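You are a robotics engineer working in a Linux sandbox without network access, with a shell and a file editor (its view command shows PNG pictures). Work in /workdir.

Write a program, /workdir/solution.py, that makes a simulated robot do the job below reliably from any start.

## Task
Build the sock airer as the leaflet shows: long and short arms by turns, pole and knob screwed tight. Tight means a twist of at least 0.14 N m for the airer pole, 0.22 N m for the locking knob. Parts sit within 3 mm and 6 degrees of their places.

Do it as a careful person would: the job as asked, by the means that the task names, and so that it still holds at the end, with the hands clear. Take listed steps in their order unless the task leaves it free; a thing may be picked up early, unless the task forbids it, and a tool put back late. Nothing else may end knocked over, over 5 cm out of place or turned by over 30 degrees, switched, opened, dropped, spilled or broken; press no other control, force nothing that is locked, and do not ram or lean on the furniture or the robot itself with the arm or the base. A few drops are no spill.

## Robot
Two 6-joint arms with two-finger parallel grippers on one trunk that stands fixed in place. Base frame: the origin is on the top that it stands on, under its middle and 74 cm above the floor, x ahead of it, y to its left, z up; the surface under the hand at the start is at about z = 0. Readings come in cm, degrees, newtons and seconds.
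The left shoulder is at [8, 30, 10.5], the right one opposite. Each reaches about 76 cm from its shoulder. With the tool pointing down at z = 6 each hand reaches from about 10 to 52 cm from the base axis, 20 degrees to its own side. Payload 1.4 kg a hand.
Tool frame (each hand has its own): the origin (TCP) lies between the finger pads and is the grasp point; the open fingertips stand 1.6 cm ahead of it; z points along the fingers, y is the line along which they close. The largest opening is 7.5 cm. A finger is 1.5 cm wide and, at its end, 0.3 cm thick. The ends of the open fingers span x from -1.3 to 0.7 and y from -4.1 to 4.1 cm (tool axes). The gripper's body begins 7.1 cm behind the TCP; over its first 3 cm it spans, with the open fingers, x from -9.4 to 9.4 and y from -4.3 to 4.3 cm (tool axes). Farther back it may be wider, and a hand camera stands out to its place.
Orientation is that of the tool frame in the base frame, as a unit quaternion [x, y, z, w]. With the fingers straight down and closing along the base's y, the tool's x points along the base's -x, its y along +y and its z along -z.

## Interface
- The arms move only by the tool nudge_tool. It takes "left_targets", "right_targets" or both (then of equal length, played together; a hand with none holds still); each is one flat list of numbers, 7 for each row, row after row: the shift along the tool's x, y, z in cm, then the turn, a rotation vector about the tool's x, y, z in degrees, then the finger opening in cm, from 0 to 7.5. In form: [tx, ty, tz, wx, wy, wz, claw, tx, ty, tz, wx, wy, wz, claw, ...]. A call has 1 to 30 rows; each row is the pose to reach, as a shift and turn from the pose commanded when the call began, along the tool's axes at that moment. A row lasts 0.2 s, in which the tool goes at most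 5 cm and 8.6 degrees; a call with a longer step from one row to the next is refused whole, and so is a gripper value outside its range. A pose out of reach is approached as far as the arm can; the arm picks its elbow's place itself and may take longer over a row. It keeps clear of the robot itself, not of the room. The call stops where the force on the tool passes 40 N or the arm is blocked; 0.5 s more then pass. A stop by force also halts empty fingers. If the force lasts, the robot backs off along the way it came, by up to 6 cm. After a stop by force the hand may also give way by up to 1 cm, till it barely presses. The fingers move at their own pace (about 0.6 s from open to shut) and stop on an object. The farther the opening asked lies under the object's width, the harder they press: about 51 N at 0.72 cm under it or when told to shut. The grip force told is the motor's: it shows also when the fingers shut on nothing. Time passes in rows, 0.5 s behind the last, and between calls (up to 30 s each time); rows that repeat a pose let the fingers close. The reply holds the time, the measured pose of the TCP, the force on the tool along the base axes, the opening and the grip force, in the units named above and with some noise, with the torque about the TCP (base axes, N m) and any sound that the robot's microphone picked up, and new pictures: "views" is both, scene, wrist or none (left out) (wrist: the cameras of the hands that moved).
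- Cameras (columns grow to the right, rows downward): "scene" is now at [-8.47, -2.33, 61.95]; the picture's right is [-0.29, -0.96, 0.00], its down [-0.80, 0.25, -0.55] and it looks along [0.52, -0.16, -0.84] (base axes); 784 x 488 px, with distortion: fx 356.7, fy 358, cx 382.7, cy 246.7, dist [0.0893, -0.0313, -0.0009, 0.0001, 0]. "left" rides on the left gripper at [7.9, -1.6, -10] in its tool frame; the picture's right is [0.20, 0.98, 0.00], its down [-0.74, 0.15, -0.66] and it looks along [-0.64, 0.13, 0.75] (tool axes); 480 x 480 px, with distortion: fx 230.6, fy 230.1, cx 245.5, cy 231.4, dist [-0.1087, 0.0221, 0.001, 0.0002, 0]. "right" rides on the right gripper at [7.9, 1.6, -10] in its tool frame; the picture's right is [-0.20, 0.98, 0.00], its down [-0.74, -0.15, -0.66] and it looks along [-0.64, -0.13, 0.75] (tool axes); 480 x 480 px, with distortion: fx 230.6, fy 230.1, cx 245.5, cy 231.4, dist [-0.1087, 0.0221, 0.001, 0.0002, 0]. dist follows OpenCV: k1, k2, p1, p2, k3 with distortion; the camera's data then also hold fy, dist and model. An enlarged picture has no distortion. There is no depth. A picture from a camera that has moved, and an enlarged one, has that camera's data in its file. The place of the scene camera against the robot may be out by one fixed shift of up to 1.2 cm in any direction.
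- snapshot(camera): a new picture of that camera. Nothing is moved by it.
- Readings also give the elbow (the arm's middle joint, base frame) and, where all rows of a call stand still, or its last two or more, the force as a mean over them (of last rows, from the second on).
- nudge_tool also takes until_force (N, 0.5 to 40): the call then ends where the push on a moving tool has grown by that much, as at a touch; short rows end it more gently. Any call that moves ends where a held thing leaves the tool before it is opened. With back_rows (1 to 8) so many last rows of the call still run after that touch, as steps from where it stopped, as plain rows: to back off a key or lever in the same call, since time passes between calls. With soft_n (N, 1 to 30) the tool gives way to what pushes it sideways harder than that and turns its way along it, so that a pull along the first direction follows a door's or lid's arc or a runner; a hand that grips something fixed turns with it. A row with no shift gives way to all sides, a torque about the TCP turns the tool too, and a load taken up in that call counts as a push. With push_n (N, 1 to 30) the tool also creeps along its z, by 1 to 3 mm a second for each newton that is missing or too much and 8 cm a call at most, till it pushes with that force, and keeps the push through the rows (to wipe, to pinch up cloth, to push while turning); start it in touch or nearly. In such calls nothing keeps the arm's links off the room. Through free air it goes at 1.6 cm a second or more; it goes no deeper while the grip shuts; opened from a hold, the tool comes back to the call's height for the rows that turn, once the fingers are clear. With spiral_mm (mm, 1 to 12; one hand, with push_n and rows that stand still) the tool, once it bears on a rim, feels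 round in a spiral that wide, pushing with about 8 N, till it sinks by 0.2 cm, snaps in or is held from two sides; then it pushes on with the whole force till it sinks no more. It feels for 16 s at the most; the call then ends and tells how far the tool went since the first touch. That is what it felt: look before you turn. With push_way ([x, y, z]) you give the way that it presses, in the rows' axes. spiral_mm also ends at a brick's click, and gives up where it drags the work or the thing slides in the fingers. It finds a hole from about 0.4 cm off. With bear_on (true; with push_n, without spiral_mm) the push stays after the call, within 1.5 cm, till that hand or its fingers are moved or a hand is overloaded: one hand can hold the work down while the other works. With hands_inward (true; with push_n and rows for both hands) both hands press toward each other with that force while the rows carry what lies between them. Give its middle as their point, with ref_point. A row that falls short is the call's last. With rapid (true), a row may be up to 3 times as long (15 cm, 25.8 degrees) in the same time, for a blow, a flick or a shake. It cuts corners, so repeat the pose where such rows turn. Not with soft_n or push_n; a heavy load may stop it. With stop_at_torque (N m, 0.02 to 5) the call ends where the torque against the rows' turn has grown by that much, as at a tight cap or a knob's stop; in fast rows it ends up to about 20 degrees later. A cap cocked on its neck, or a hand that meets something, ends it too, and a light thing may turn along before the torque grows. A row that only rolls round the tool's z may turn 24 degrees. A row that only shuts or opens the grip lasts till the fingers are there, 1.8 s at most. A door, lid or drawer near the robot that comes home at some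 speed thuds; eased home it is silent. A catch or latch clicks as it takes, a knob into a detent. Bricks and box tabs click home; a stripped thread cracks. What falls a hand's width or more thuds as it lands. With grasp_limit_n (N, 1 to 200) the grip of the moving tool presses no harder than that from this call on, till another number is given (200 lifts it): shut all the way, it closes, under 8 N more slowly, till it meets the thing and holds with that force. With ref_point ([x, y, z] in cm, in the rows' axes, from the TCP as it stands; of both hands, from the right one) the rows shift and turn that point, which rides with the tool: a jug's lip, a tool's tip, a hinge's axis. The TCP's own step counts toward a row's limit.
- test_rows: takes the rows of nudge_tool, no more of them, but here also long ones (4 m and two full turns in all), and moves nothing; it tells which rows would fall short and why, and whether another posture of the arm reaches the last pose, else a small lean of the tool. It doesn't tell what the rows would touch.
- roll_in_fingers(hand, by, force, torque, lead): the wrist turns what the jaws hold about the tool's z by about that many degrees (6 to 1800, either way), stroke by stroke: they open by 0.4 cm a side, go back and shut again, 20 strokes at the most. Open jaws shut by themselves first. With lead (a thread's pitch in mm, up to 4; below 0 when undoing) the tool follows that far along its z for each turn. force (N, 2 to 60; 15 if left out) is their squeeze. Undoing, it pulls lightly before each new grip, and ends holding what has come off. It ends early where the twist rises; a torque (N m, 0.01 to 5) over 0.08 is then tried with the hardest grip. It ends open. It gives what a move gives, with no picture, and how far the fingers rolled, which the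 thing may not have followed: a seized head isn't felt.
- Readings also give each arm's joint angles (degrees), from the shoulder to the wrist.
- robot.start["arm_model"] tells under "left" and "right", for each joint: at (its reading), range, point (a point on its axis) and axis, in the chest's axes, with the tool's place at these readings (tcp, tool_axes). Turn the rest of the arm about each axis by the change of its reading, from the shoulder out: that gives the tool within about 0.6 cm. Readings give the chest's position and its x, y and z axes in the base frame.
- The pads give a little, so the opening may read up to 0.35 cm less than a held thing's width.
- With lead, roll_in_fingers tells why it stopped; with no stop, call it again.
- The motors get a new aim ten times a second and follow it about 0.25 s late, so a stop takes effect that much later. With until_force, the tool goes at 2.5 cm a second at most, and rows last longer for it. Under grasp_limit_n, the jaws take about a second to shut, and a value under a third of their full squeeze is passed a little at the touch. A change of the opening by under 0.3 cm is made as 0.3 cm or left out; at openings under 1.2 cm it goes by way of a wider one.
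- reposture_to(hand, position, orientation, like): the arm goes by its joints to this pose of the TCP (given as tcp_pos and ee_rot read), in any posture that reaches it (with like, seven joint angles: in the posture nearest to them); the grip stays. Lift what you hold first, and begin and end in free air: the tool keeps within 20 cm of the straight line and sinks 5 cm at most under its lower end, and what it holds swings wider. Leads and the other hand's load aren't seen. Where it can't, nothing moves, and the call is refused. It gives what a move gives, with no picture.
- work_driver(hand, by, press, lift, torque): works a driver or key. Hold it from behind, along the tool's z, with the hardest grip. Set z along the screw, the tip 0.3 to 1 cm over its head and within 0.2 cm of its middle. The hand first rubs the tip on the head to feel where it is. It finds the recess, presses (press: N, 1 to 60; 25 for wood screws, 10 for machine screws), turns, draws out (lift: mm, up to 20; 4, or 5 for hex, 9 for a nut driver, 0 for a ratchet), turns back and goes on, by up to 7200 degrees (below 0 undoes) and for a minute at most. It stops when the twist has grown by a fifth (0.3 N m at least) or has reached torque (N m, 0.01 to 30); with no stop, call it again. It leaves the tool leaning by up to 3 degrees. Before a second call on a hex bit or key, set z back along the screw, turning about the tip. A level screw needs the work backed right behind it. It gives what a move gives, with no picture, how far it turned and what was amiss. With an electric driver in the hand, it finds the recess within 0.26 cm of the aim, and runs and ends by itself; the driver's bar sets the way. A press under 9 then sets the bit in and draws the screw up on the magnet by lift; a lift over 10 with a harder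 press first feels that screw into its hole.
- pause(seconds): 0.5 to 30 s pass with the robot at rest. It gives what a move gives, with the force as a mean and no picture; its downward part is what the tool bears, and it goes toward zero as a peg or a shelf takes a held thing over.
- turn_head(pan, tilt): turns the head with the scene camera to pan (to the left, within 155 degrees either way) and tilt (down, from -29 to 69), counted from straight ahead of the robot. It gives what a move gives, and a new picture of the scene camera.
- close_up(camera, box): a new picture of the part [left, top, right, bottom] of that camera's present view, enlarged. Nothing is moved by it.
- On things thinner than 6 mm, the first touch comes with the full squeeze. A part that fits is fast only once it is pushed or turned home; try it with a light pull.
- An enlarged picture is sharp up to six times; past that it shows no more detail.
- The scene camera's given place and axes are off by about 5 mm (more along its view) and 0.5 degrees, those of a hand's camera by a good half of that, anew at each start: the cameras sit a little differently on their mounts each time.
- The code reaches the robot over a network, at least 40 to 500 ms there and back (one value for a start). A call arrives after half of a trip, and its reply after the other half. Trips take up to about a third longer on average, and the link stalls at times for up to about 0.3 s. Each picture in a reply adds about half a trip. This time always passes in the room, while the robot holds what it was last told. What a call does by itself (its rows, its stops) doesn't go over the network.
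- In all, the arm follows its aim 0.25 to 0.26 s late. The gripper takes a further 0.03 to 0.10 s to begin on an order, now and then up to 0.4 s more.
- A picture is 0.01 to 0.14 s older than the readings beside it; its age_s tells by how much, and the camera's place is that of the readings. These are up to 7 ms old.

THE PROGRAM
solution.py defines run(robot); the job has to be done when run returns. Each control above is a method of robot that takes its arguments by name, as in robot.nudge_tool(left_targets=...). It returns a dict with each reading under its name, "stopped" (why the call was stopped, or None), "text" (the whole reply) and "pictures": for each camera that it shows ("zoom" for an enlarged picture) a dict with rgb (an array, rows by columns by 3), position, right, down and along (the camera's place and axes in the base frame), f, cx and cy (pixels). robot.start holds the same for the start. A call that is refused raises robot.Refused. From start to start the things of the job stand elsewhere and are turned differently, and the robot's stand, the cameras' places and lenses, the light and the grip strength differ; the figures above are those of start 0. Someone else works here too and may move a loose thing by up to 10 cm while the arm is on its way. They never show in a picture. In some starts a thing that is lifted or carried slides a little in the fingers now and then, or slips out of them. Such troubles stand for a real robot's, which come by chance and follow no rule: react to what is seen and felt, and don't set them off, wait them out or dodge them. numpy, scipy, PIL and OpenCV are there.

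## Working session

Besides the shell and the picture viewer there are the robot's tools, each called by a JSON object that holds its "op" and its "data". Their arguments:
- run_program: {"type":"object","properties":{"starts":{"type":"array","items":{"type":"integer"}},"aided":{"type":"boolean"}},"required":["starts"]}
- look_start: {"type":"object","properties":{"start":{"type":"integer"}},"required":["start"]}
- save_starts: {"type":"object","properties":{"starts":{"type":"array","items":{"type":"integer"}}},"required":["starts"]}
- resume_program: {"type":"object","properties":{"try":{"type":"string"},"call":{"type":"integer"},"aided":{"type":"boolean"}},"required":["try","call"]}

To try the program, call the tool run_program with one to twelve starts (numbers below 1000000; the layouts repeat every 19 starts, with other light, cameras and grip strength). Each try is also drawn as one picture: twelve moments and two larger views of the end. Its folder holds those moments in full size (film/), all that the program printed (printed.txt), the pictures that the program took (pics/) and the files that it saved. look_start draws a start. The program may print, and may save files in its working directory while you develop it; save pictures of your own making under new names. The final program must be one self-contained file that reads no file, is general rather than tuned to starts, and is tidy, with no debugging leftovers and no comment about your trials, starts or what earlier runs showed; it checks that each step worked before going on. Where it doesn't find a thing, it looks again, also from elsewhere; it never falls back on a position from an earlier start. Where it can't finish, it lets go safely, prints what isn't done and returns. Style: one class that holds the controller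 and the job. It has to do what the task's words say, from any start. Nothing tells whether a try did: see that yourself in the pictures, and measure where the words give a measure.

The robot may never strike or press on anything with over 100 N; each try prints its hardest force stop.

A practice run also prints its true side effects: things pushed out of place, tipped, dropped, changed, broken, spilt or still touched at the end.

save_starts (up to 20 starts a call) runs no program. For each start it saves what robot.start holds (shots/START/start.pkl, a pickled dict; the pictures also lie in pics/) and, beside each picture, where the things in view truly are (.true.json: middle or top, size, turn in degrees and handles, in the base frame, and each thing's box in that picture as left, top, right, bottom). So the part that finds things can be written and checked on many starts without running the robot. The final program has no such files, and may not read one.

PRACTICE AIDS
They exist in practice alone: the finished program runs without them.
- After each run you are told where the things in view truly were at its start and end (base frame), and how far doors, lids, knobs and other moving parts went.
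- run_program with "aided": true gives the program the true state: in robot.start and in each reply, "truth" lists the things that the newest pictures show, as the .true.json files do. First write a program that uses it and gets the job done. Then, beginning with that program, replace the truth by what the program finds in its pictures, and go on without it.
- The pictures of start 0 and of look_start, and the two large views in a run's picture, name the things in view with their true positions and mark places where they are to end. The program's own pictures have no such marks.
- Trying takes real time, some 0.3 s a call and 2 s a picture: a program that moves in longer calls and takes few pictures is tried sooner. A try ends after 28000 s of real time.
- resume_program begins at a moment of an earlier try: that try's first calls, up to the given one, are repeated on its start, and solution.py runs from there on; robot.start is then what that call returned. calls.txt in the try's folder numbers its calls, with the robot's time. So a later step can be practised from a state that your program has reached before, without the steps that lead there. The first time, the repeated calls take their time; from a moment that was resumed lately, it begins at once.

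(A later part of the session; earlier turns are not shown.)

```bash
cd /workdir/dev; cat p3_find.py
```

```text
    # ------------------------------------------------------------ finding things

    def park(self, hand):
        """Takes an arm out of the way and out of the scene camera's view."""
        if norm(self.where(hand)[:3, 3] - PARKS[hand][0]) > 4:
            self.travel(hand, tool_pose(*PARKS[hand], 20))

    def face(self, pan=-16, tilt=55):
        """Turns the head. Tells whether it had to move."""
        if norm(np.subtract(self.now["head pan, tilt"], (pan, tilt))) < 1:
            return False
        self.take_readings(self.robot.turn_head(pan=pan, tilt=tilt))
        self.loosen("scene", sigmas(0.3, 0.3, 0.3, 0.3))
        self.lenses["scene"] = self.now["pictures"]["scene"]
        return True

    def snapshot(self, camera):
        return self.robot.snapshot(camera=camera)["pictures"][camera]

    def outlooks(self):
        """Pictures of the bench from ever more places: the head's camera first, then the hands'."""
        for hand in HANDS:
            self.park(hand)
        for head in ((-16, 55), (-55, 55), (20, 60)):
            yield "scene", self.lenses["scene"] if self.face(*head) else self.snapshot("scene")
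        self.face(-45, 58)
        for hand, position, yaw in OUTLOOKS:
            with suppress(Setback):
                self.park(OTHER[hand])
                self.travel(hand, tool_pose(position, yaw, 5))
            yield hand, self.snapshot(hand)
            if hand == "right":
                yield "scene", self.snapshot("scene")

    def covered(self, camera, picture, colour):
        """Which pixels show the robot, the leaflet or a known part of this colour."""
        mask = np.zeros(picture["rgb"].shape[:2], np.uint8)
        back = inv(self.where(camera + " camera"))
        spheres = np.vstack([self.body(h, self.arms[h].angles, self.now[h + "_opening"]) for h in HANDS] + [POST])
        clouds = [(spheres[:, :3], spheres[:, 3] + 0.6)]
        clouds += [(apply(self.where(name), part.shape.cloud), 0.45) for name, part in self.parts.items()
                   if part.shape.colour in (colour, "paper") or colour == "paper"]
        for points, radii in clouds:
            local = apply(back, points)
            sizes = picture["f"] * radii / np.maximum(local[:, 2], 1)
            ahead = local[:, 2] > 4 + radii
            for pixel, size in zip(project(picture, local[ahead]).astype(int).tolist(), sizes[ahead]):
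                cv2.circle(mask, pixel, int(size + 1), 1, -1)
        return mask > 0

    def rests(self, kind, fallen):
        """The ways a thing may lie: its pose, its turns about the vertical, and the doubt in a sighting of it.
        A fallen part may also be propped on something, or have stayed on top of the airer."""
        shape = self.shapes[kind]
        if kind == "leaflet":
            return [(shift(), range(-45, 46, 4), sigmas(0.3, 4, 1.5, 0.1))]
        if kind in ARM_LENGTH:
            rests = [(shift(-shape.middle[0], 0, RACK_TOP), range(0, 360, 6), sigmas(0.3, 4, 1, 0.03))]
        else:
            boarded = kind in ("pole", "knob")
            rests = [(shift(z=0.5 * boarded), [0], sigmas(0.05, 13, 2.5 if kind == "pole" else 1, 0.02 + boarded / 2))]
        for lie in tumbles(kind) if fallen and kind in HANDLING else ():
            step = 6 if shape.radius > 5 else 20 if abs(lie[2, 2]) < 0.9 else 360
            yaws, spin = range(0, 360, step), min(0.6 * step, 13)
            rests.append((laid(shape, lie), yaws, sigmas(0.5, spin, 0.7, 0.03)))
            for level in (2.2, 20.0) if "hub" in self.done else (2.2,):
                rests.append((shift(z=level) @ laid(shape, lie), yaws, sigmas(11, 1.5 * spin, 0.6, 1.8)))
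        return rests

    def sightings(self, kind, fallen, camera, picture, maps):
        """Poses, the likeliest first, at which the picture's colours suggest a part of this kind."""
        shape, near = self.shapes[kind], cv2.dilate(maps["own"], np.ones((5, 5)))
        around = 0.3 * (maps["wood"] - 1) - 0.7 * maps[shape.colour]
        back = inv(self.where(camera + " camera"))
        pitch = 1.0 if kind in ("foot", "leaflet") else 0.4
        grid = np.stack(np.meshgrid(*map(np.arange, *BENCH, (pitch, pitch)), [0.0]), -1).reshape(-1, 3)
        found = []
        for number, (rest, yaws, sigma) in enumerate(self.rests(kind, fallen)):
            middle = apply(rest, shape.sketch[:CORE]).mean(0)
            places = grid if middle[2] < 18 else grid[norm(grid - self.where("foot")[:3, 3], axis=1) < 11]
            places = places[sample(near, project(picture, apply(back, places + UP * middle[2]))) > 0.6]
            for yaw in yaws if len(places) else ():
                lie = turn("z", yaw) @ shift(*-middle[:2]) @ rest
                sketches = apply(back, places)[:, None] + apply(lie, shape.sketch) @ back[:3, :3].T
                scores = likeness(picture, maps["own"], around, sketches)
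                for _ in range(4):
                    best = scores.argmax()
                    found.append(SimpleNamespace(
                        score=scores[best], rest=number, yaw=yaw, sigma=sigma, pose=shift(*places[best]) @ lie,
                        ray=unit(apply(back, places[best] + UP * middle[2]))))
                    scores[norm(places - places[best], axis=1) < 3] = -1
        return sorted((guess for guess in found if guess.score > 0.2), key=lambda guess: -guess.score)

    def tint(self, name, camera, picture, colours):
        """The mean of a map of the picture over a part."""
        core = apply(self.relation(name, camera + " camera")[0], self.parts[name].shape.sketch[:CORE])
        return sample(colours, project(picture, core)).mean()

    def ends(self, name):
        return apply(self.where(name), np.outer([0, 2], self.parts[name].shape.middle))

    def refute(self, name):
        """Forgets a part, so that it is not taken to lie just so again."""
        self.refuted.append(self.ends(name))
        self.forget(name)

    def evidence(self, name, camera, picture, share):
        """How much speaks for a fit: many matching edges, at a place above the bench that no like part takes up."""
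        shape, place = self.parts[name].shape, self.where(name)
        twins = [apply(self.where(n), shape.cloud) for n, p in self.parts.items() if p.shape is shape and n != name]
        taken = twins and np.mean(cdist(apply(place, shape.sketch[:CORE]), np.vstack(twins)).min(1) < 0.4) > 0.4
        if taken or lowest(shape, place) < -1.2:
            return 0
        return max(share - 0.38, 0) * len(self.edges_of(name, camera, picture)[0])

    def turn_over(self, name, camera, picture, share):
        """Tries whether a part matches the picture better in another attitude. Gives its best match."""
        most = self.evidence(name, camera, picture, share)
        for _ in range(3):
            part, best = self.parts[name], None
            centre = shift(part.shape.middle[0], 0, part.shape.sketch[:CORE, 2].mean())
            for spin in turnovers(kind_of(name)) if share < SURE else ():
                before = self.belief()
                self.put(name, part.parent, part.pose @ centre @ spin @ inv(centre))
                eye = apply(inv(centre), self.relation(camera + " camera", name)[0][:3, 3])
                self.loosen(name, [0.2, 0.12, 0.12, 0.9, 0.9, 0.9], centre)
                self.loosen(name, sigmas(0, 0, 0, norm(eye) / 30), centre @ pointing((0, 0, 0), eye))
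                match = self.fit(camera, picture, [name]).get(name, 0)
                evidence = self.evidence(name, camera, picture, match)
                if evidence > 1.1 * most:
                    most, share, best = evidence, match, self.belief()
                self.believe(before)
            if best is None:
                break
            self.believe(best)
        return share

    def weigh(self, name, guess, camera, zoom, picture, own):
        """Fits a guess to an enlarged picture. Gives the evidence for it, the belief that follows, and its match."""
        before, evidence = self.belief(), 0.0
        self.put(name, None, guess.pose)
        middle, propped = apply(guess.pose, self.parts[name].shape.middle), guess.sigma[5] > 1
        axes = pointing(middle, middle - self.where(camera + " camera")[:3, 3] if propped else UP)
        self.loosen(name, guess.sigma, inv(guess.pose) @ axes)
        self.loosen(name, sigmas(0, 13 * (self.parts[name].shape.period == 45), 0, 0))
        share = self.fit(camera, zoom, [name], need=0.55).get(name, 0)
        if share and all(norm(self.ends(name) - ends, axis=1).max() > 1.2 for ends in self.refuted):
            evidence = (self.evidence(name, camera, zoom, share) * (0.88 if propped else 1)
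                        * np.clip(4 * self.tint(name, camera, picture, own) - 1.4, 0, 1))
        after = self.belief()
        self.believe(before)
        return evidence, after, share

    def identify(self, name, fallen, camera, picture):
        """Checks the likeliest sightings by a close look each. Tells whether the part was found."""
        shape, maps = self.shapes[kind_of(name)], colour_maps(picture["rgb"])
        own = maps["own"] = maps[shape.colour] * ~self.covered(camera, picture, shape.colour)
        if fallen:
            own *= bench_map(maps["wood"])
        found = self.sightings(kind_of(name), fallen, camera, picture, maps)
        for _ in range(4):
            if not found:
                break
            first, guesses, others = found[0], [], []
            distance = norm(apply(first.pose, shape.middle) - self.where(camera + " camera")[:3, 3])
            for guess in found:
                if norm(guess.ray - first.ray) * distance > 2.5:
                    others.append(guess)
                elif guess.score > first.score - 0.3 and all(
                        guess.rest != other.rest or abs(wrap(guess.yaw - other.yaw)) > 30 for other in guesses):
                    guesses.append(guess)
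            found = others
            zoom = self.enlarge(camera, apply(first.pose, shape.sketch), 1 + 1.5 * first.sigma[3])
            trials = [self.weigh(name, guess, camera, zoom, picture, own) for guess in guesses[:24] if zoom]
            evidence, belief, share = max(trials, key=lambda trial: trial[0], default=(0, None, 0))
            if evidence:
                self.believe(belief)
                if fallen:
                    self.turn_over(name, camera, zoom, share)
                    self.loosen(name, sigmas(3, 3, 0.3, 0.3), shift(*shape.middle))
                return True
        return False

    def take_stock(self, camera):
        """Looks once, from where the camera is, for all parts that are missing."""
        picture = self.snapshot(camera)
        for name in ORDER:
            if name not in self.parts:
                self.identify(name, True, camera, picture)

    def find(self, wanted, others=(), fallen=True):
        """Looks for a thing till it is found, and for the others on the way."""
        for camera, picture in self.outlooks():
            for name in (wanted, *others):
                if name not in self.parts:
                    self.identify(name, fallen, camera, picture)
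            if wanted in self.parts:
                break
        self.face()
        if wanted not in self.parts:
            self.refuted.clear()
            raise Setback(f"the {wanted} is nowhere to be seen")

    def survey(self):
        """Finds the parts as they are laid out, and notes the fixtures that they stand on."""
        self.find("foot", ["leaflet", "pole", "hub", "cover", *ARMS, "knob"], fallen=False)
        for kind in ARM_LENGTH:
            arms = [self.where(name) for name in ARMS if kind in name and name in self.parts]
            if arms:
                middle = np.mean(arms, 0)
                self.put("rack " + kind, None, upright((*middle[:2, 3], 0), heading(middle)))
        if "pole" in self.parts and "rack short" in self.parts:
            under = upright((*self.where("pole")[:2, 3], 0), heading(self.where("rack short")))
            self.put("board", None, under @ shift(y=7.5))
        self.take_stock("scene")

    def spot(self, name, camera, doubts, need=0.55):
        """Looks at a known part, allowing for ever greater doubts till it matches well. Gives its match, or 0.
        The doubts are in the axes of the pads that hold it, of its seat, or of the bench."""
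        part, best, belief = self.parts[name], 0, self.belief()
        axes = np.eye(4) if part.parent else pointing(part.shape.middle, self.where(name)[2, :3])
        for sigma in doubts:
            before = self.belief()
            self.loosen(name, sigma, self.pads(part.parent, name) if part.parent in HANDS else axes)
            shares = self.look(camera, [name], margin=1.5 + 1.5 * sigma[3] + 9 * sigma[0], need=max(need, best + 0.06))
            if shares:
                best, belief = shares[name], self.belief()
            self.believe(before)
            if best > 0.8:
                break
        self.believe(belief)
        return best

    def recognise(self, name, camera, doubts):
        """Looks at a part that may have tumbled. Tells whether it is there, in whatever attitude."""
        share = self.spot(name, camera, doubts, need=SEEN)
        if share < (SURE if camera == "scene" else SEEN):
            before = self.belief()
            picture = self.enlarge(camera, apply(self.where(name), self.parts[name].shape.sketch), 4)
            if picture and self.turn_over(name, camera, picture, share) > 0.55:
                return True
            self.believe(before)
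        return share > 0

    def read_hub(self):
        """Sees by the blue arms on it how the hub is turned."""
        arms = [name for name in self.mounted() if name in ARMS]
        picture, hub = self.snapshot("scene"), self.where("hub")
        maps, back = colour_maps(picture["rgb"]), inv(self.where("scene camera"))
        yaws, scores = np.arange(-180, 180, 2), 0
        for name in arms:
            shape = self.parts[name].shape
            sketches = [apply(back @ hub @ turn("z", yaw) @ self.seats[name], shape.sketch) for yaw in yaws]
            scores += likeness(picture, maps[shape.colour], -0.7 * maps[shape.colour], np.array(sketches))
        self.parts["hub"].pose = self.parts["hub"].pose @ turn("z", yaws[np.argmax(scores - np.abs(yaws) / 900)])
        self.loosen("hub", sigmas(0.5, 2.5, 0.02, 0.01))
        self.look("scene", ["hub", "pole", *arms], margin=4)
```

```bash
cd /workdir/dev; cat p4_take.py
```

```text
    # ------------------------------------------------------------ taking and setting down

    def away(self, hand, goal, back=0.0, up=0.0):
        """goal drawn back along the fingers and raised, leaning outward where the arm is short of reach."""
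        plane = upright(goal[:3, 3], self.bearing(hand, goal[:3, 3]))
        places = []
        for rate in (0, 0.7, 1.4, 2.1):
            place = shift(z=up) @ plane @ turn("y", -rate * (back + up)) @ inv(plane) @ goal @ shift(z=-back)
            places.append((self.inverse(hand, place)[1], place))
            if places[-1][0] > 8:
                break
        return max(places, key=lambda p: p[0])[1]

    def ease(self, hand, goal, gaps, opening, margin=0.0):
        """How freely the hand can come to goal and leave it; below 0 it can't."""
        worst = 1.5
        for back, up in ((0, 0), (8, 0), (3, 0), (0, 1.5), (4, 1.5)):
            angles, room = self.inverse(hand, self.away(hand, goal, back, up) if back + up else goal)
            things, bench = gaps(angles, opening)[:, :-6] - margin
            if any(norm(angles - barred) < 12 for barred in self.arms[hand].barred):
                return -1
            worst = min(worst, (room - 3) / 10, things[:20].min() + 0.1, things[20:].min() - 0.2,
                        bench[20:].min() - 0.5)
            if worst < -0.3:
                break
        return worst

    def clears(self, hand, name, hold, place):
        """Whether the gripper stays above whatever the part lies on at this place."""
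        spheres = placed(place @ hold.pose, self.gripper(hand, hold.gape))
        bottoms = spheres[:, 2] - spheres[:, 3]
        return bottoms[20:].min() > 0.5 and bottoms.min() > lowest(self.parts[name].shape, place) + 0.05

    def apart(self, left, right):
        """The gap between the grippers as they come to, and leave, these two holds on one part."""
        sweeps = [np.vstack([placed(hold.pose @ shift(z=-back), self.gripper(hand, opening)) for back, opening
                             in ((0, hold.width), (0, hold.gape), (2, hold.gape), (5, hold.gape))])
                  for hand, hold in zip(HANDS, (left, right))]
        return clearance(*sweeps).min()

    def detour(self, hand, name, hold):
        """What it takes, short of a handover, to get from this hold to a proper one in the right hand."""
        if hand == "right" and hold.proper:
            return 0
        lie = tumbles(kind_of(name))[0]
        return RETAKE if max((lie @ hold.pose)[2, [0, 2]]) < 0.25 and self.clears(hand, name, hold, lie) else NO_PLAN

    def choose(self, name, place, proper=False, askew=False):
        """The best hand and hold to take a part from this place, if there is one."""
        options, feasible = [], []
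        for hand in ["right"] if proper else HANDS:
            gaps, bearing = self.gauge(hand, [name], parked=True), self.bearing(hand, place[:3, 3])
            for hold in self.holds[kind_of(name)]:
                tool = place @ hold.pose
                aside = abs(wrap(tool_yaw(tool) - bearing))
                handy = tool[2, 2] < -0.5 and aside < 120
                if handy and hold.proper >= proper and self.clears(hand, name, hold, place):
                    options += [(self.detour(hand, name, hold), way.cost + aside / 150, hand, way, gaps)
                                for way in (slanted(hold, place) if askew else [hold])]
        for detour, cost, hand, hold, gaps in sorted(options, key=lambda option: option[:2]):
            if all(detour + cost - 1.5 < sum(other[:2]) for other in feasible):
                ease = self.ease(hand, place @ hold.approach, gaps, hold.gape)
                if ease >= (0.1 if proper else -0.25):
                    feasible.append((detour, cost - ease + 20 * max(-ease, 0), hand, hold))
        best, least = None, np.inf
        for detour, cost, hand, hold in sorted(feasible, key=lambda option: sum(option[:2]))[:40]:
            exchange = detour == NO_PLAN and self.exchange(hand, name, hold, least - cost)
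            cost += exchange.cost if exchange else detour
            if cost < least:
                best, least = (hand, hold), cost
        return best if best or proper or askew else self.choose(name, place, askew=True)

    def pads(self, hand, name):
        """The frame between the pads, on the part that they hold."""
        return self.relation(hand, name)[0] @ shift(z=self.arms[hand].hold.depth)

    def relocate(self, hand, name):
        """Looks for a part that the hand's camera doesn't show where it was seen before."""
        print(f"The {name} isn't where it was seen.")
        self.refute(name)
        self.take_stock(hand)
        self.take_stock("scene")

    def pick(self, hand, name, hold):
        """Takes a part from where it lies, or from the other hand."""
        giver = self.parts[name].parent
        if giver is None:
            self.park(OTHER[hand])
        self.arms[hand].hold = hold
        goal = self.where(name) @ hold.approach
        self.travel(hand, self.away(hand, goal, 8), hold.gape)
        for back in (3, 0):
            if not self.recognise(name, hand, [np.zeros(6), sigmas(2, 4, 1.0, 0.5)]):
                if giver:
                    raise Setback(f"the {name} isn't in the {giver} hand as it was")
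                return self.relocate(hand, name)
            planned, goal = goal, self.where(name) @ hold.approach
            turned = norm(to_step(inv(planned) @ goal)[:3]) > 0.5
            if turned or back and self.ease(hand, goal, self.gauge(hand, [name, giver]), hold.gape) < -0.3:
                print(f"The {name} has to be taken another way.")
                return
            self.move(hand, self.away(hand, goal, back), speed=1.2)
        for _ in range(2):
            touching = giver is None and self.now[hand + "_contact_force"][2] > 6.5
            if touching:
                goal[2, 3] = self.where(hand)[2, 3] + 0.15
            if touching or norm((goal - self.where(hand))[:3, 3]) > 0.17:
                self.move(hand, goal)
        self.note_state("at", name, hand)
        if abs(self.set_grip(hand, 0, 40) - hold.width) > 0.4:
            raise Setback(f"the {hand} hand missed the {name}")
        self.note_state("shut", name, hand)
        seen = self.relation(hand, name)[0]
        held = turn("z", 0 if name in ARMS else wrap(tool_yaw(seen) - tool_yaw(hold.pose))) @ hold.pose
        slid = to_step(inv(held) @ seen) * [0, 1, 0, 1, 0, 1]
        self.put(name, hand, inv(held @ from_step(slid)), sigmas(0.3, 0.3, 0.02, 0.02))
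        self.seats.pop(name, None)
        self.refuted.clear()
        self.loosen(name, [0, 0.03, 0, 0.1, 0, 0.1], self.pads(hand, name))
        if giver:
            self.withdraw(giver)
        else:
            here, up = self.where(hand), HANDLING[kind_of(name)].clear if self.where(name)[2, 3] > 15 else 1.5
            self.move(hand, self.away(hand, here, up=up), self.away(hand, here, 4, up), speed=1.0)
        self.check_hold(hand, name)

    def grips(self, hand):
        return self.now[hand + "_grip_force"] > 8 and self.now[hand + "_opening"] > 0.5

    def sees_hold(self, hand, name):
        """Looks how a part lies in the fingers. Tells whether it could be made out."""
        slides = np.outer([0.1, 0.6, 1.5], [0.02, 0.35, 0.02, 1, 0.1, 1])
        return self.spot(name, hand, slides, need=0.5)

    def check_hold(self, hand, name):
        if not self.grips(hand):
            raise Setback(f"the {name} slipped out of the {hand} hand")
        if not self.sees_hold(hand, name):
            raise Setback(f"the {name} isn't in the {hand} hand as it was")
        self.note_state("held", name, hand)

    def ready(self, name):
        """Whether the part lies in the right hand as it has to for fitting."""
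        hold, how = self.arms["right"].hold, HANDLING[kind_of(name)]
        if self.parts[name].parent != "right" or not hold.proper:
            return False
        pads = self.pads("right", name)
        return abs(lean(pads) - lean(hold.pose)) < 9 and norm(pads[:3, 3] - how.point) < 1.3

    def withdraw(self, hand, distance=6):
        self.set_grip(hand, self.arms[hand].hold.gape)
        self.move(hand, self.away(hand, self.where(hand), distance), speed=1.5)

    def free_places(self, hand, name, lie):
        """Poses on free bench, the nearest first, at which the hand can leave its part in this attitude."""
        shape, gape = self.parts[name].shape, self.arms[hand].hold.gape
        lie, grasp = laid(shape, lie), self.relation(hand, name)[0]
        gaps = self.gauge(hand, [name], parked=True)
        things = cKDTree(np.vstack([apply(self.where(n), p.shape.cloud)[:, :2]
                                    for n, p in self.parts.items() if n != name]))
        spots = np.stack(np.meshgrid(np.arange(16, 56, 2.5), np.arange(-66, 30, 2.5)), -1).reshape(-1, 2)
        costs = (norm(spots - self.where(name)[:2, 3], axis=1) - 3 * np.minimum(things.query(spots)[0], 9)
                 + 3 * np.maximum(abs(norm(spots - self.arms["right"].points[0, :2], axis=1) - 33) - 9, 0))
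        for k, aside in product(np.argsort(costs), (0, -30, 30, -60, 60, -85, 85, -105, 105)):
            place = upright((*spots[k], 0), self.bearing(hand, spots[k]) + aside - tool_yaw(lie @ grasp)) @ lie
            room = things.query(apply(place, shape.sketch)[:, :2])[0].min()
            if room > 2.5 and self.ease(hand, place @ grasp, gaps, gape) > 0.3:
                yield place

    def carry(self, hand, name, place):
        """Brings the held part near a place on the bench."""
        self.park(OTHER[hand])
        self.travel(hand, self.away(hand, place @ self.relation(hand, name)[0], 4, 1.5))

    def lower(self, hand, name, place, height, **options):
        goal = place @ self.relation(hand, name)[0]
        self.move(hand, self.away(hand, goal, up=1.5), shift(z=height) @ goal, speed=0.6, **options)
        self.note_state("down", name, None)

    def stand(self, hand, name):
        """Stands the held part where the right hand can take it properly. Tells whether there was such a place."""
        able = self.detour(hand, name, self.arms[hand].hold) <= RETAKE
        for place in islice(self.free_places(hand, name, tumbles(kind_of(name))[0]), 400 * able):
            if self.choose(name, place, proper=True):
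                self.carry(hand, name, place)
                self.check_hold(hand, name)
                self.look("scene", [name], need=SEEN)
                self.lower(hand, name, place, -0.15)
                self.put(name, None, place, sigmas(0.05, 3, 0.7, 0.02))
                self.withdraw(hand)
                if not self.spot(name, hand, [np.zeros(6)], need=0.5):
                    raise Setback(f"the {name} doesn't stand as it was set down")
                return True
        return False

    def put_away(self, hand):
        """Lays the held part on free bench from just above it, with the fingers pointing down."""
        name = self.held(hand)
        lie = tool_pose((0, 0, 0), 0, 20) @ self.relation(name, hand)[0]
        place = next(self.free_places(hand, name, lie), None)
        if place is None:
            raise Setback(f"there is no room to lay the {name} down")
        self.carry(hand, name, place)
        with suppress(Setback):
            self.lower(hand, name, place, 0.2, until_force=14)
        self.forget(name)
        self.withdraw(hand)

    def set_down(self, hand):
        if not self.stand(hand, self.held(hand)):
            self.put_away(hand)

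    def meeting(self, name, holds):
        """A low pose in free air at which both hands can have these holds on the part, if there is one."""
        places, merit = self.stances @ inv(holds["left"].pose), 1.5
        for hand, back in product(("right", "left"), (0, 8)):
            room = self.inverse(hand, places @ (holds[hand].pose @ shift(z=-back)))[1]
            merit = np.minimum(merit, (room - 8) / 10)
            places, merit = places[merit > 0], merit[merit > 0]
        gaps = {hand: self.gauge(hand, [name, *HANDS]) for hand in HANDS if len(places)}
        for place in places[np.argsort(places[:, 2, 3] / 15 - merit)][::len(places) // 150 + 1]:
            if lowest(self.parts[name].shape, place) > 6 and all(
                    self.ease(hand, place @ hold.pose, gaps[hand], hold.gape, 1.5) > 0 for hand, hold in holds.items()):
                bodies = [[self.body(hand, self.inverse(hand, place @ hold.pose @ shift(z=-back))[0], hold.gape, [name])
                           for back in (0, 8)] for hand, hold in holds.items()]
                if all(clearance(a[-LINKS:], b).min() > 3.3 for a, b in (*product(*bodies), *product(*bodies[::-1]))):
                    return place
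        return None

    def exchange(self, giver, name, mine, budget=NO_PLAN):
        """The best way to pass a part on from this hold, if there is one that costs less than budget."""
        taker, options = OTHER[giver], []
        for hold in self.holds[kind_of(name)] if budget > HANDOVER + RETAKE * (taker == "left") else ():
            cost, holds = HANDOVER + self.detour(taker, name, hold), {giver: mine, taker: hold}
            gap = self.apart(holds["left"], holds["right"]) if cost < min(budget, NO_PLAN) else 0
            if gap > 0.3:
                options.append((cost + hold.cost - min(gap, 1.2), cost, holds))
        for _, cost, holds in sorted(options, key=lambda option: option[0])[:25]:
            place = self.meeting(name, holds)
            if place is not None:
                return SimpleNamespace(cost=cost, hold=holds[taker], place=place)
        return None

    def hand_over(self, giver, name):
        """Passes the part to the other hand, for a better hold. Tells whether there was a way to."""
        mine = copy(self.arms[giver].hold)
        mine.pose = self.relation(giver, name)[0]
        exchange = self.exchange(giver, name, mine)
        if exchange:
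            self.park(OTHER[giver])
            self.travel(giver, exchange.place @ mine.pose)
            self.check_hold(giver, name)
            self.pick(OTHER[giver], name, exchange.hold)
        return bool(exchange)

    def fetch(self, name):
        """Gets the part into the right hand, held as it has to be for fitting."""
        for _ in range(7):
            if name not in self.parts:
                self.find(name, ORDER)
            hand = self.parts[name].parent
            if self.ready(name):
                return self.park("left")
            if hand is None:
                choice = self.choose(name, self.where(name))
                if choice:
                    self.pick(choice[0], name, choice[1])
                else:
                    self.make_room(name)
            elif not (self.stand(hand, name) or self.hand_over(hand, name)):
                self.put_away(hand)
        raise Setback(f"the {name} can't be got into the right hold")
```

```bash
cd /workdir/dev; cat p5_fit.py
```

```text
    # ------------------------------------------------------------ fitting

    def reach_line(self):
        """The heading in which the right arm reaches to the airer."""
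        return self.bearing("right", self.where("foot")[:3, 3])

    def over(self, name, height):
        """The tool's pose that holds the part this far over its seat."""
        base = self.where(HANDLING[kind_of(name)].base)
        return base @ shift(z=height) @ self.seats[name] @ self.relation("right", name)[0]

    def offset(self, name):
        """How far the part's tip is from where it belongs, in the seat's axes."""
        how = HANDLING[kind_of(name)]
        return apply(inv(self.seats[name]) @ self.relation(name, how.base)[0], how.tip) - how.tip

    def mounted(self):
        return [name for name, part in self.parts.items() if part.parent not in (None, *HANDS)]

    def settle(self):
        """Allows for the play of the parts that lie loose on the airer. An arm sags a little in its pocket."""
        for name in self.mounted():
            if name in ARMS and name in self.done:
                self.put(name, "hub", self.seats[name] @ SAG, sigmas(1.2, 1.2, 0.04, 0.04))
            elif name not in THREADS:
                self.loosen(name, sigmas(0.5, 1.0, 0.02, 0.01))

    def agreement(self, camera, picture, names):
        """Fits the parts to a picture. Tells how well the first one and its surroundings match."""
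        shares = list(self.fit(camera, picture, names).values()) if picture else []
        return min(shares[0], max(shares[1:])) if len(shares) > 1 else 0

    def watch(self, name, cameras=("right", "scene")):
        """Looks at a part and its place together."""
        how = HANDLING[kind_of(name)]
        points = [apply(self.where(name), how.tip), apply(self.where(how.base) @ self.seats[name], how.tip)]
        if name in ARMS:
            points.append(apply(self.where(name), (2, 0, 0)))
        if self.parts[name].parent == "right":
            self.loosen(name, [0.002, 0.02, 0.002, 0.05, 0.01, 0.05], self.pads("right", name))
        self.loosen("foot", sigmas(0, 0, 0.03, 0))
        self.settle()
        names = list(dict.fromkeys([name, how.base, *self.mounted()]))
        views, before = [(camera, self.enlarge(camera, points, 3.5), names) for camera in cameras], self.belief()
        seen = [self.agreement(*view) for view in views]
        if min(seen) < SEEN:
            first = self.belief()
            self.believe(before)
            self.mistrust()
            again = [self.agreement(*view) for view in views]
            if sum(again) > sum(seen) + 0.12:
                seen = again
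            else:
                self.believe(first)
        self.note_state("watch", name, how.base)
        if not any(seen):
            raise Setback(f"the {name} and its place don't look as they should")

    def creep(self, name, low):
        """Lowers the held part in short steps, keeping its tip over its place against the joints' friction."""
        for _ in range(8):
            miss = self.offset(name)
            if miss[2] < low + 0.06 and norm(miss[:2]) < 0.055:
                break
            here, goal = self.where("right"), self.over(name, max(miss[2] - 0.2, low))
            self.move("right", between(shift(z=goal[2, 3] - here[2, 3]) @ here, goal, 0.6))

    def start_in(self, name):
        """Brings the held part over its place and lowers it till it is in by half a centimetre."""
        how = HANDLING[kind_of(name)]
        self.travel("right", self.over(name, how.clear))
        self.check_hold("right", name)
        if not self.ready(name):
            raise Setback(f"the {name} has slid too far in the fingers")
        self.watch(name, ["right"])
        for _ in range(5):
            self.move("right", self.over(name, how.rim + 0.6), speed=1.0)
            self.watch(name)
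            self.creep(name, how.rim + 0.1)
            self.note_state("crept", name, how.base)
            self.move("right", shift(z=how.rim - 0.55 - self.offset(name)[2]) @ self.where("right"), speed=0.3)
            self.watch(name)
            if self.offset(name)[2] < how.rim - 0.2:
                return
        raise Setback(f"the {name} doesn't go in")

    def push_home(self, name):
        base = HANDLING[kind_of(name)].base
        for _ in range(4):
            self.move("right", self.over(name, -0.12), speed=0.6)
            self.watch(name)
            if self.offset(name)[2] < 0.1:
                return self.put(name, base, self.relation(name, base)[0], sigmas(0.5, 1, 0.02, 0.05))
        raise Setback(f"the {name} doesn't go home")

    def twist(self):
        """The torque against the right hand's clockwise turn round the airer's axis, in N m."""
        lever = (self.where("right") - self.where("pole"))[:3, 3] / 100
        return self.now["right_wrist_torque"][2] + np.cross(lever, self.now["right_contact_force"])[2]

    def screw_grip(self, name, turned):
        """The tool's pose on a part on its thread, turned from the line of reach."""
        how = HANDLING[name]
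        return (tool_pose(apply(self.where(name), how.point), self.reach_line() + turned, how.tilts[0])
                @ shift(z=-how.depth))

    def stroke(self, name, degrees, **options):
        """Turns the gripped part clockwise, following its thread."""
        lead, start = THREADS[name][0] / 360, self.where("right")
        stopped = self.move("right", *arc(start, self.where("pole"), -degrees, -lead * degrees), spin=8.0, **options)
        turned = wrap(tool_yaw(start) - tool_yaw(self.where("right")))
        self.parts[name].pose = self.parts[name].pose @ upright((0, 0, -lead * turned), -turned)
        return stopped

    def regrip(self, name, force):
        grip, here = self.screw_grip(name, HANDLING[name].aside), self.where("right")
        self.move("right", *arc(here, self.where("pole"), wrap(tool_yaw(grip) - tool_yaw(here)))[:-1], grip, spin=8.0)
        if abs(self.set_grip("right", 0, force) - HANDLING[name].width) > 0.4:
            raise Setback(f"the right hand missed the {name}")

    def tighten(self, name, friction):
        """Turns on in short steps till the twist is well over what counts as tight. Tells whether it got there.
        No stop is used for this, as the arm springs back from one and would undo the turn."""
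        tight, twists = THREADS[name][1], [0.0]
        for _ in range(28):
            self.stroke(name, 2.5)
            twists.append(self.twist() - friction)
            if np.mean(twists[-3:]) > 1.9 * tight or np.sum(np.array(twists) > 1.4 * tight) > 8:
                break
        print(f"The {name} took a twist of {np.mean(twists[-3:]):.2f} N m.")
        self.note_state(f"twists {np.round(twists, 2)} friction {friction:.2f}", name, HANDLING[name].base)
        return np.mean(twists[-3:]) > 1.3 * tight

    def screw(self, name):
        """Turns the part down its thread, stroke by stroke, and tightens it on its seat."""
        how, stop, frictions = HANDLING[name], 0.22, []
        if self.parts[name].parent == "right":
            self.put(name, how.base, self.seats[name] @ shift(z=self.offset(name)[2]), sigmas(0.1, 0, 0.01, 0.05))
        else:
            self.arms["right"].hold = self.holds[name][0]
            self.travel("right", self.away("right", self.screw_grip(name, 0), 5), how.gape)
            self.watch(name)
            self.move("right", self.screw_grip(name, 0), speed=1.0)
            self.regrip(name, 35)
        for count in range(70):
            stopped = self.stroke(name, 2 * how.aside, stop_at_torque=stop)
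            self.note_state(f"stroke {self.twist():.2f}", name, how.base)
            if not stopped:
                frictions.append(self.twist())
            self.set_grip("right", how.width + 1.2)
            if stopped or count % 10 == 0:
                self.loosen(name, sigmas(0, 13 * (name == "knob"), 0, 0.1))
                self.watch(name, ["right"])
            self.regrip(name, 35)
            if stopped and self.offset(name)[2] < 0.25:
                if self.tighten(name, np.median(frictions or [0.1])):
                    return
                self.set_grip("right", how.width + 1.2)
                self.regrip(name, 35)
            stop = min(stop + 0.03 * stopped, 0.4)
        raise Setback(f"the {name} doesn't come tight")

    def aside(self, name):
        """The heading, from the line of reach, at which an arm goes in. No long arm is to point at a near shoulder."""
        distance = norm(self.where("foot")[:2, 3] - self.arms["right"].points[0, :2])
        return np.interp(distance, (19, 24), (18, ARM.aside)) if "short" in name else ARM.aside

    def pocket(self, name):
        """The seat of the next free pocket for this arm, and how far it lies to the left of where it is wanted."""
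        taken = {round(heading(self.seats[n]) / 45) % 8: kind_of(n) for n in self.mounted() if n in ARMS}
        wanted = self.reach_line() + self.aside(name) - heading(self.where("hub"))
        ahead = {k: (45 * k - wanted + 35) % 360 - 35 for k in range(8) if k not in taken
                 and all((k - j) % 2 == (kind != kind_of(name)) for j, kind in taken.items())}
        k = min(ahead, key=ahead.get)
        return turn("z", 45 * k) @ shift(ARM_ROOT, 0, ARM.seat), ahead[k]

    def swing(self, degrees):
        """Turns the hub clockwise by an arm that lies loosely between the fingers."""
        self.set_grip("right", 1.5)
        self.move("right", *arc(self.where("right"), self.where("hub"), -degrees - 6 * np.sign(degrees)))
        self.parts["hub"].pose = self.parts["hub"].pose @ turn("z", -degrees)
        self.loosen("hub", sigmas(0, 3, 0, 0))

    def turn_hub(self, degrees):
        """Comes back to whichever arm on the hub is handiest, and turns the hub clockwise by it."""
        hub, hold = self.where("hub"), self.holds["long"][0]
        gaps, options = self.gauge("right", ["hub", *ARMS]), []
        for name, yaw in product(set(self.mounted()) & set(ARMS), (0, 180)):
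            grasp = tool_pose((6, 0, -0.6), yaw, 30) @ shift(z=-hold.depth)
            ends = [hub @ turn("z", -t * degrees) @ self.seats[name] @ grasp for t in (0, 1.1)]
            options.append((min(self.ease("right", end, gaps, hold.gape) for end in ends) - yaw / 900, name, grasp))
        _, name, grasp = max(options, key=lambda option: option[0])
        self.arms["right"].hold = hold
        self.travel("right", self.away("right", self.where(name) @ grasp, 5), hold.gape)
        self.watch(name)
        self.move("right", self.where(name) @ grasp, speed=1.0)
        self.swing(degrees)
        self.withdraw("right", 5)
        self.watch(name)

    def make_room(self, name):
        """Turns the hub so that its arms no longer keep the hands from a part that lies under them."""
        for degrees in (22, -22, 45, -45) if self.done & set(ARMS) else ():
            before = self.belief()
            self.parts["hub"].pose = self.parts["hub"].pose @ turn("z", -degrees)
            choice = self.choose(name, self.where(name))
            self.believe(before)
            if choice:
                return self.turn_hub(degrees)
        self.refute(name)
        raise Setback(f"neither hand can take the {name}")

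    def present_pocket(self, name):
        """Turns the hub till a pocket for this arm is within reach. An arm that lies on the airer is laid aside."""
        for _ in range(6):
            if name not in ARMS or self.pocket(name)[1] < 25:
                return
            if name not in self.parts:
                self.find(name)
            if self.parts[name].parent or self.where(name)[2, 3] > 12:
                self.fetch(name)
                self.set_down("right")
            else:
                self.turn_hub(np.clip(wrap(self.pocket(name)[1]), -45, 45))
        raise Setback("the hub doesn't turn")

    def seated(self, name):
        """Whether the part is on its seat, or on its thread on the way there."""
        how = HANDLING[kind_of(name)]
        miss = (inv(self.seats[name]) @ self.relation(name, how.base)[0])[:3, 3]
        slack = how.rim if name in THREADS.keys() - self.done else 0
        return norm(miss[:2]) < 0.3 and abs(miss[2]) < 0.25 + slack and lean(self.where(name)) < 6

    def mount(self, name):
        """Fits one part, and sees that it stays on its seat with the hand off it."""
        how = HANDLING[kind_of(name)]
        for hand in HANDS:
            if self.held(hand) not in (None, name):
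                self.set_down(hand)
        if name not in self.mounted():
            self.present_pocket(name)
            self.fetch(name)
            self.present_pocket(name)
            self.fetch(name)
            facing = tool_yaw(self.where(how.base) @ self.relation("right", name)[0])
            self.seats[name] = (self.pocket(name)[0] if name in ARMS
                                else upright((0, 0, how.seat), self.reach_line() + how.aside - facing))
            self.start_in(name)
            if name not in THREADS:
                self.push_home(name)
            if name in ARMS:
                following = [arm for arm in ARMS if arm not in self.mounted()]
                ahead = self.pocket(following[0])[1] if following else self.aside(name)
                if ahead > 15:
                    self.swing(min(ahead, 95))
        if name in THREADS:
            self.screw(name)
        self.withdraw("right", 5)
        self.loosen(name, sigmas(0.5, 0, 0.02, 0.1))
        self.watch(name)
        if not self.seated(name):
            raise Setback(f"the {name} doesn't sit right")
        self.done.add(name)

    # ------------------------------------------------------------ the job as a whole

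    def retreat(self, hand):
        """Lifts a held part out of its place, or opens an empty hand and draws it back from things."""
        name, here, hold = self.held(hand), self.where(hand), self.arms[hand].hold
        if name in self.seats and HANDLING[kind_of(name)].base in self.parts and norm(self.offset(name)[:2]) < 1.5:
            rise = HANDLING[kind_of(name)].clear - self.offset(name)[2]
            self.move(hand, shift(z=max(rise, 0)) @ here, speed=1.0)
        elif hold and not name:
            self.set_grip(hand, hold.gape)
            gaps = self.gauge(hand)
            ways = [here, self.away(hand, here, back=5), self.away(hand, here, up=4)]
            self.move(hand, max(ways, key=lambda way: min(gaps(self.inverse(hand, way)[0], hold.gape).min(), 3)))

    def verify(self, name, picture):
        """Looks whether a part is where it was. One that was let go near its seat may have fallen into it."""
        base, shape, screwed = HANDLING[kind_of(name)].base, self.shapes[kind_of(name)], name in THREADS
        if name not in self.parts and name in self.seats and base in ("foot", *self.done):
            self.put(name, base, self.seats[name] @ shift(z=0.5 * screwed), sigmas(2, 1, 0.05, 0.4 if screwed else 0.1))
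        spin = 13 * (shape.period == 45)
        doubts = [sigmas(0, spin, 0, 0), sigmas(4, spin + 2, 0.3, 0.6), sigmas(12, spin + 2, 0.4, 0.8)]
        if name not in self.mounted():
            if name in self.parts and not self.recognise(name, "scene", [sigmas(1, spin + 1, 0.2, 0.1)]):
                self.forget(name)
        elif not self.spot(name, "scene", doubts, need=0.58):
            self.forget(name)
        elif name not in self.done:
            if self.tint(name, "scene", picture, colour_maps(picture["rgb"])[shape.colour]) < 0.6:
                self.forget(name)
            elif not self.seated(name):
                self.put(name, None, self.where(name), sigmas(2, 2, 0.3, 0.3))
            elif not screwed:
                self.done.add(name)

    def review(self):
        """Looks the bench and the airer over, but for the parts that are held or pinned down by others."""
        for hand in HANDS:
            self.park(hand)
        self.face()
        if not self.spot("foot", "scene", [sigmas(0, 0, 0.2, 0), sigmas(0, 0, 5, 0)]):
            raise Setback("the foot isn't where it was")
        fixed = {self.held(hand) for hand in HANDS} | (self.done & set(THREADS))
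        if self.done & set(ARMS):
            self.settle()
            self.read_hub()
            fixed |= {"hub", *ARMS} if "cover" in self.done else {"hub"}
        picture = self.snapshot("scene")
        for name in ORDER:
            if name not in fixed:
                self.verify(name, picture)
        self.take_stock("scene")

    def recover(self, afresh):
        """Gets back to a known state after a setback. To begin afresh, whatever is held is laid down."""
        self.mistrust()
        for hand in HANDS:
            name = self.held(hand)
            if name and not self.grips(hand):
                self.forget(name)
        for hand in sorted(HANDS, key=lambda hand: self.held(hand) is not None):
            self.retreat(hand)
            name = self.held(hand)
            if name in ARMS:
                self.recognise(name, "scene", [sigmas(1, 1, 0.2, 0.2)])
            if name and (afresh or not self.sees_hold(hand, name)):
                self.put_away(hand)
        self.review()

    def next_part(self):
        """The leaflet's next part. Of like arms, one that was begun comes first, then the nearest to the airer."""
        def distance(name):
            if name in self.parts and self.parts[name].parent:
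                return -1
            if name not in self.parts or name in self.seats:
                return 0
            return norm((self.where(name) - self.where("foot"))[:2, 3])

        left = [name for name in ORDER if name not in self.done]
        return min((name for name in left if kind_of(name) == kind_of(left[0])), key=distance)

    def build(self):
        """Fits part after part, recovering from each setback, till all is done or nothing helps."""
        setbacks, troubled = 0, False
        while len(self.done) < len(ORDER) and setbacks < 10:
            try:
                if "foot" not in self.parts:
                    self.survey()
                elif troubled:
                    self.recover(afresh=setbacks % 4 == 0)
                troubled = False
                name = self.next_part()
                self.mount(name)
                print(f"The {name} is fitted.")
                if name in ARMS and self.done >= set(ARMS):
                    self.review()
                setbacks = 0
            except (Setback, self.robot.Refused) as setback:
                print(f"Setback: {setback}.")
                setbacks, troubled = setbacks + 1, True

    def finish(self):
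        """Lets go of everything, takes the hands clear and tells how the job stands."""
        for hand in HANDS:
            with suppress(Setback, self.robot.Refused):
                self.retreat(hand)
                if self.held(hand):
                    self.put_away(hand)
                self.park(hand)
        missing = [name for name in ORDER if name not in self.done or not self.seated(name)]
        print("Not fitted: " + ", ".join(missing) + "." if missing else "The airer is built.")

    def note_state(self, *what):
        pass
```

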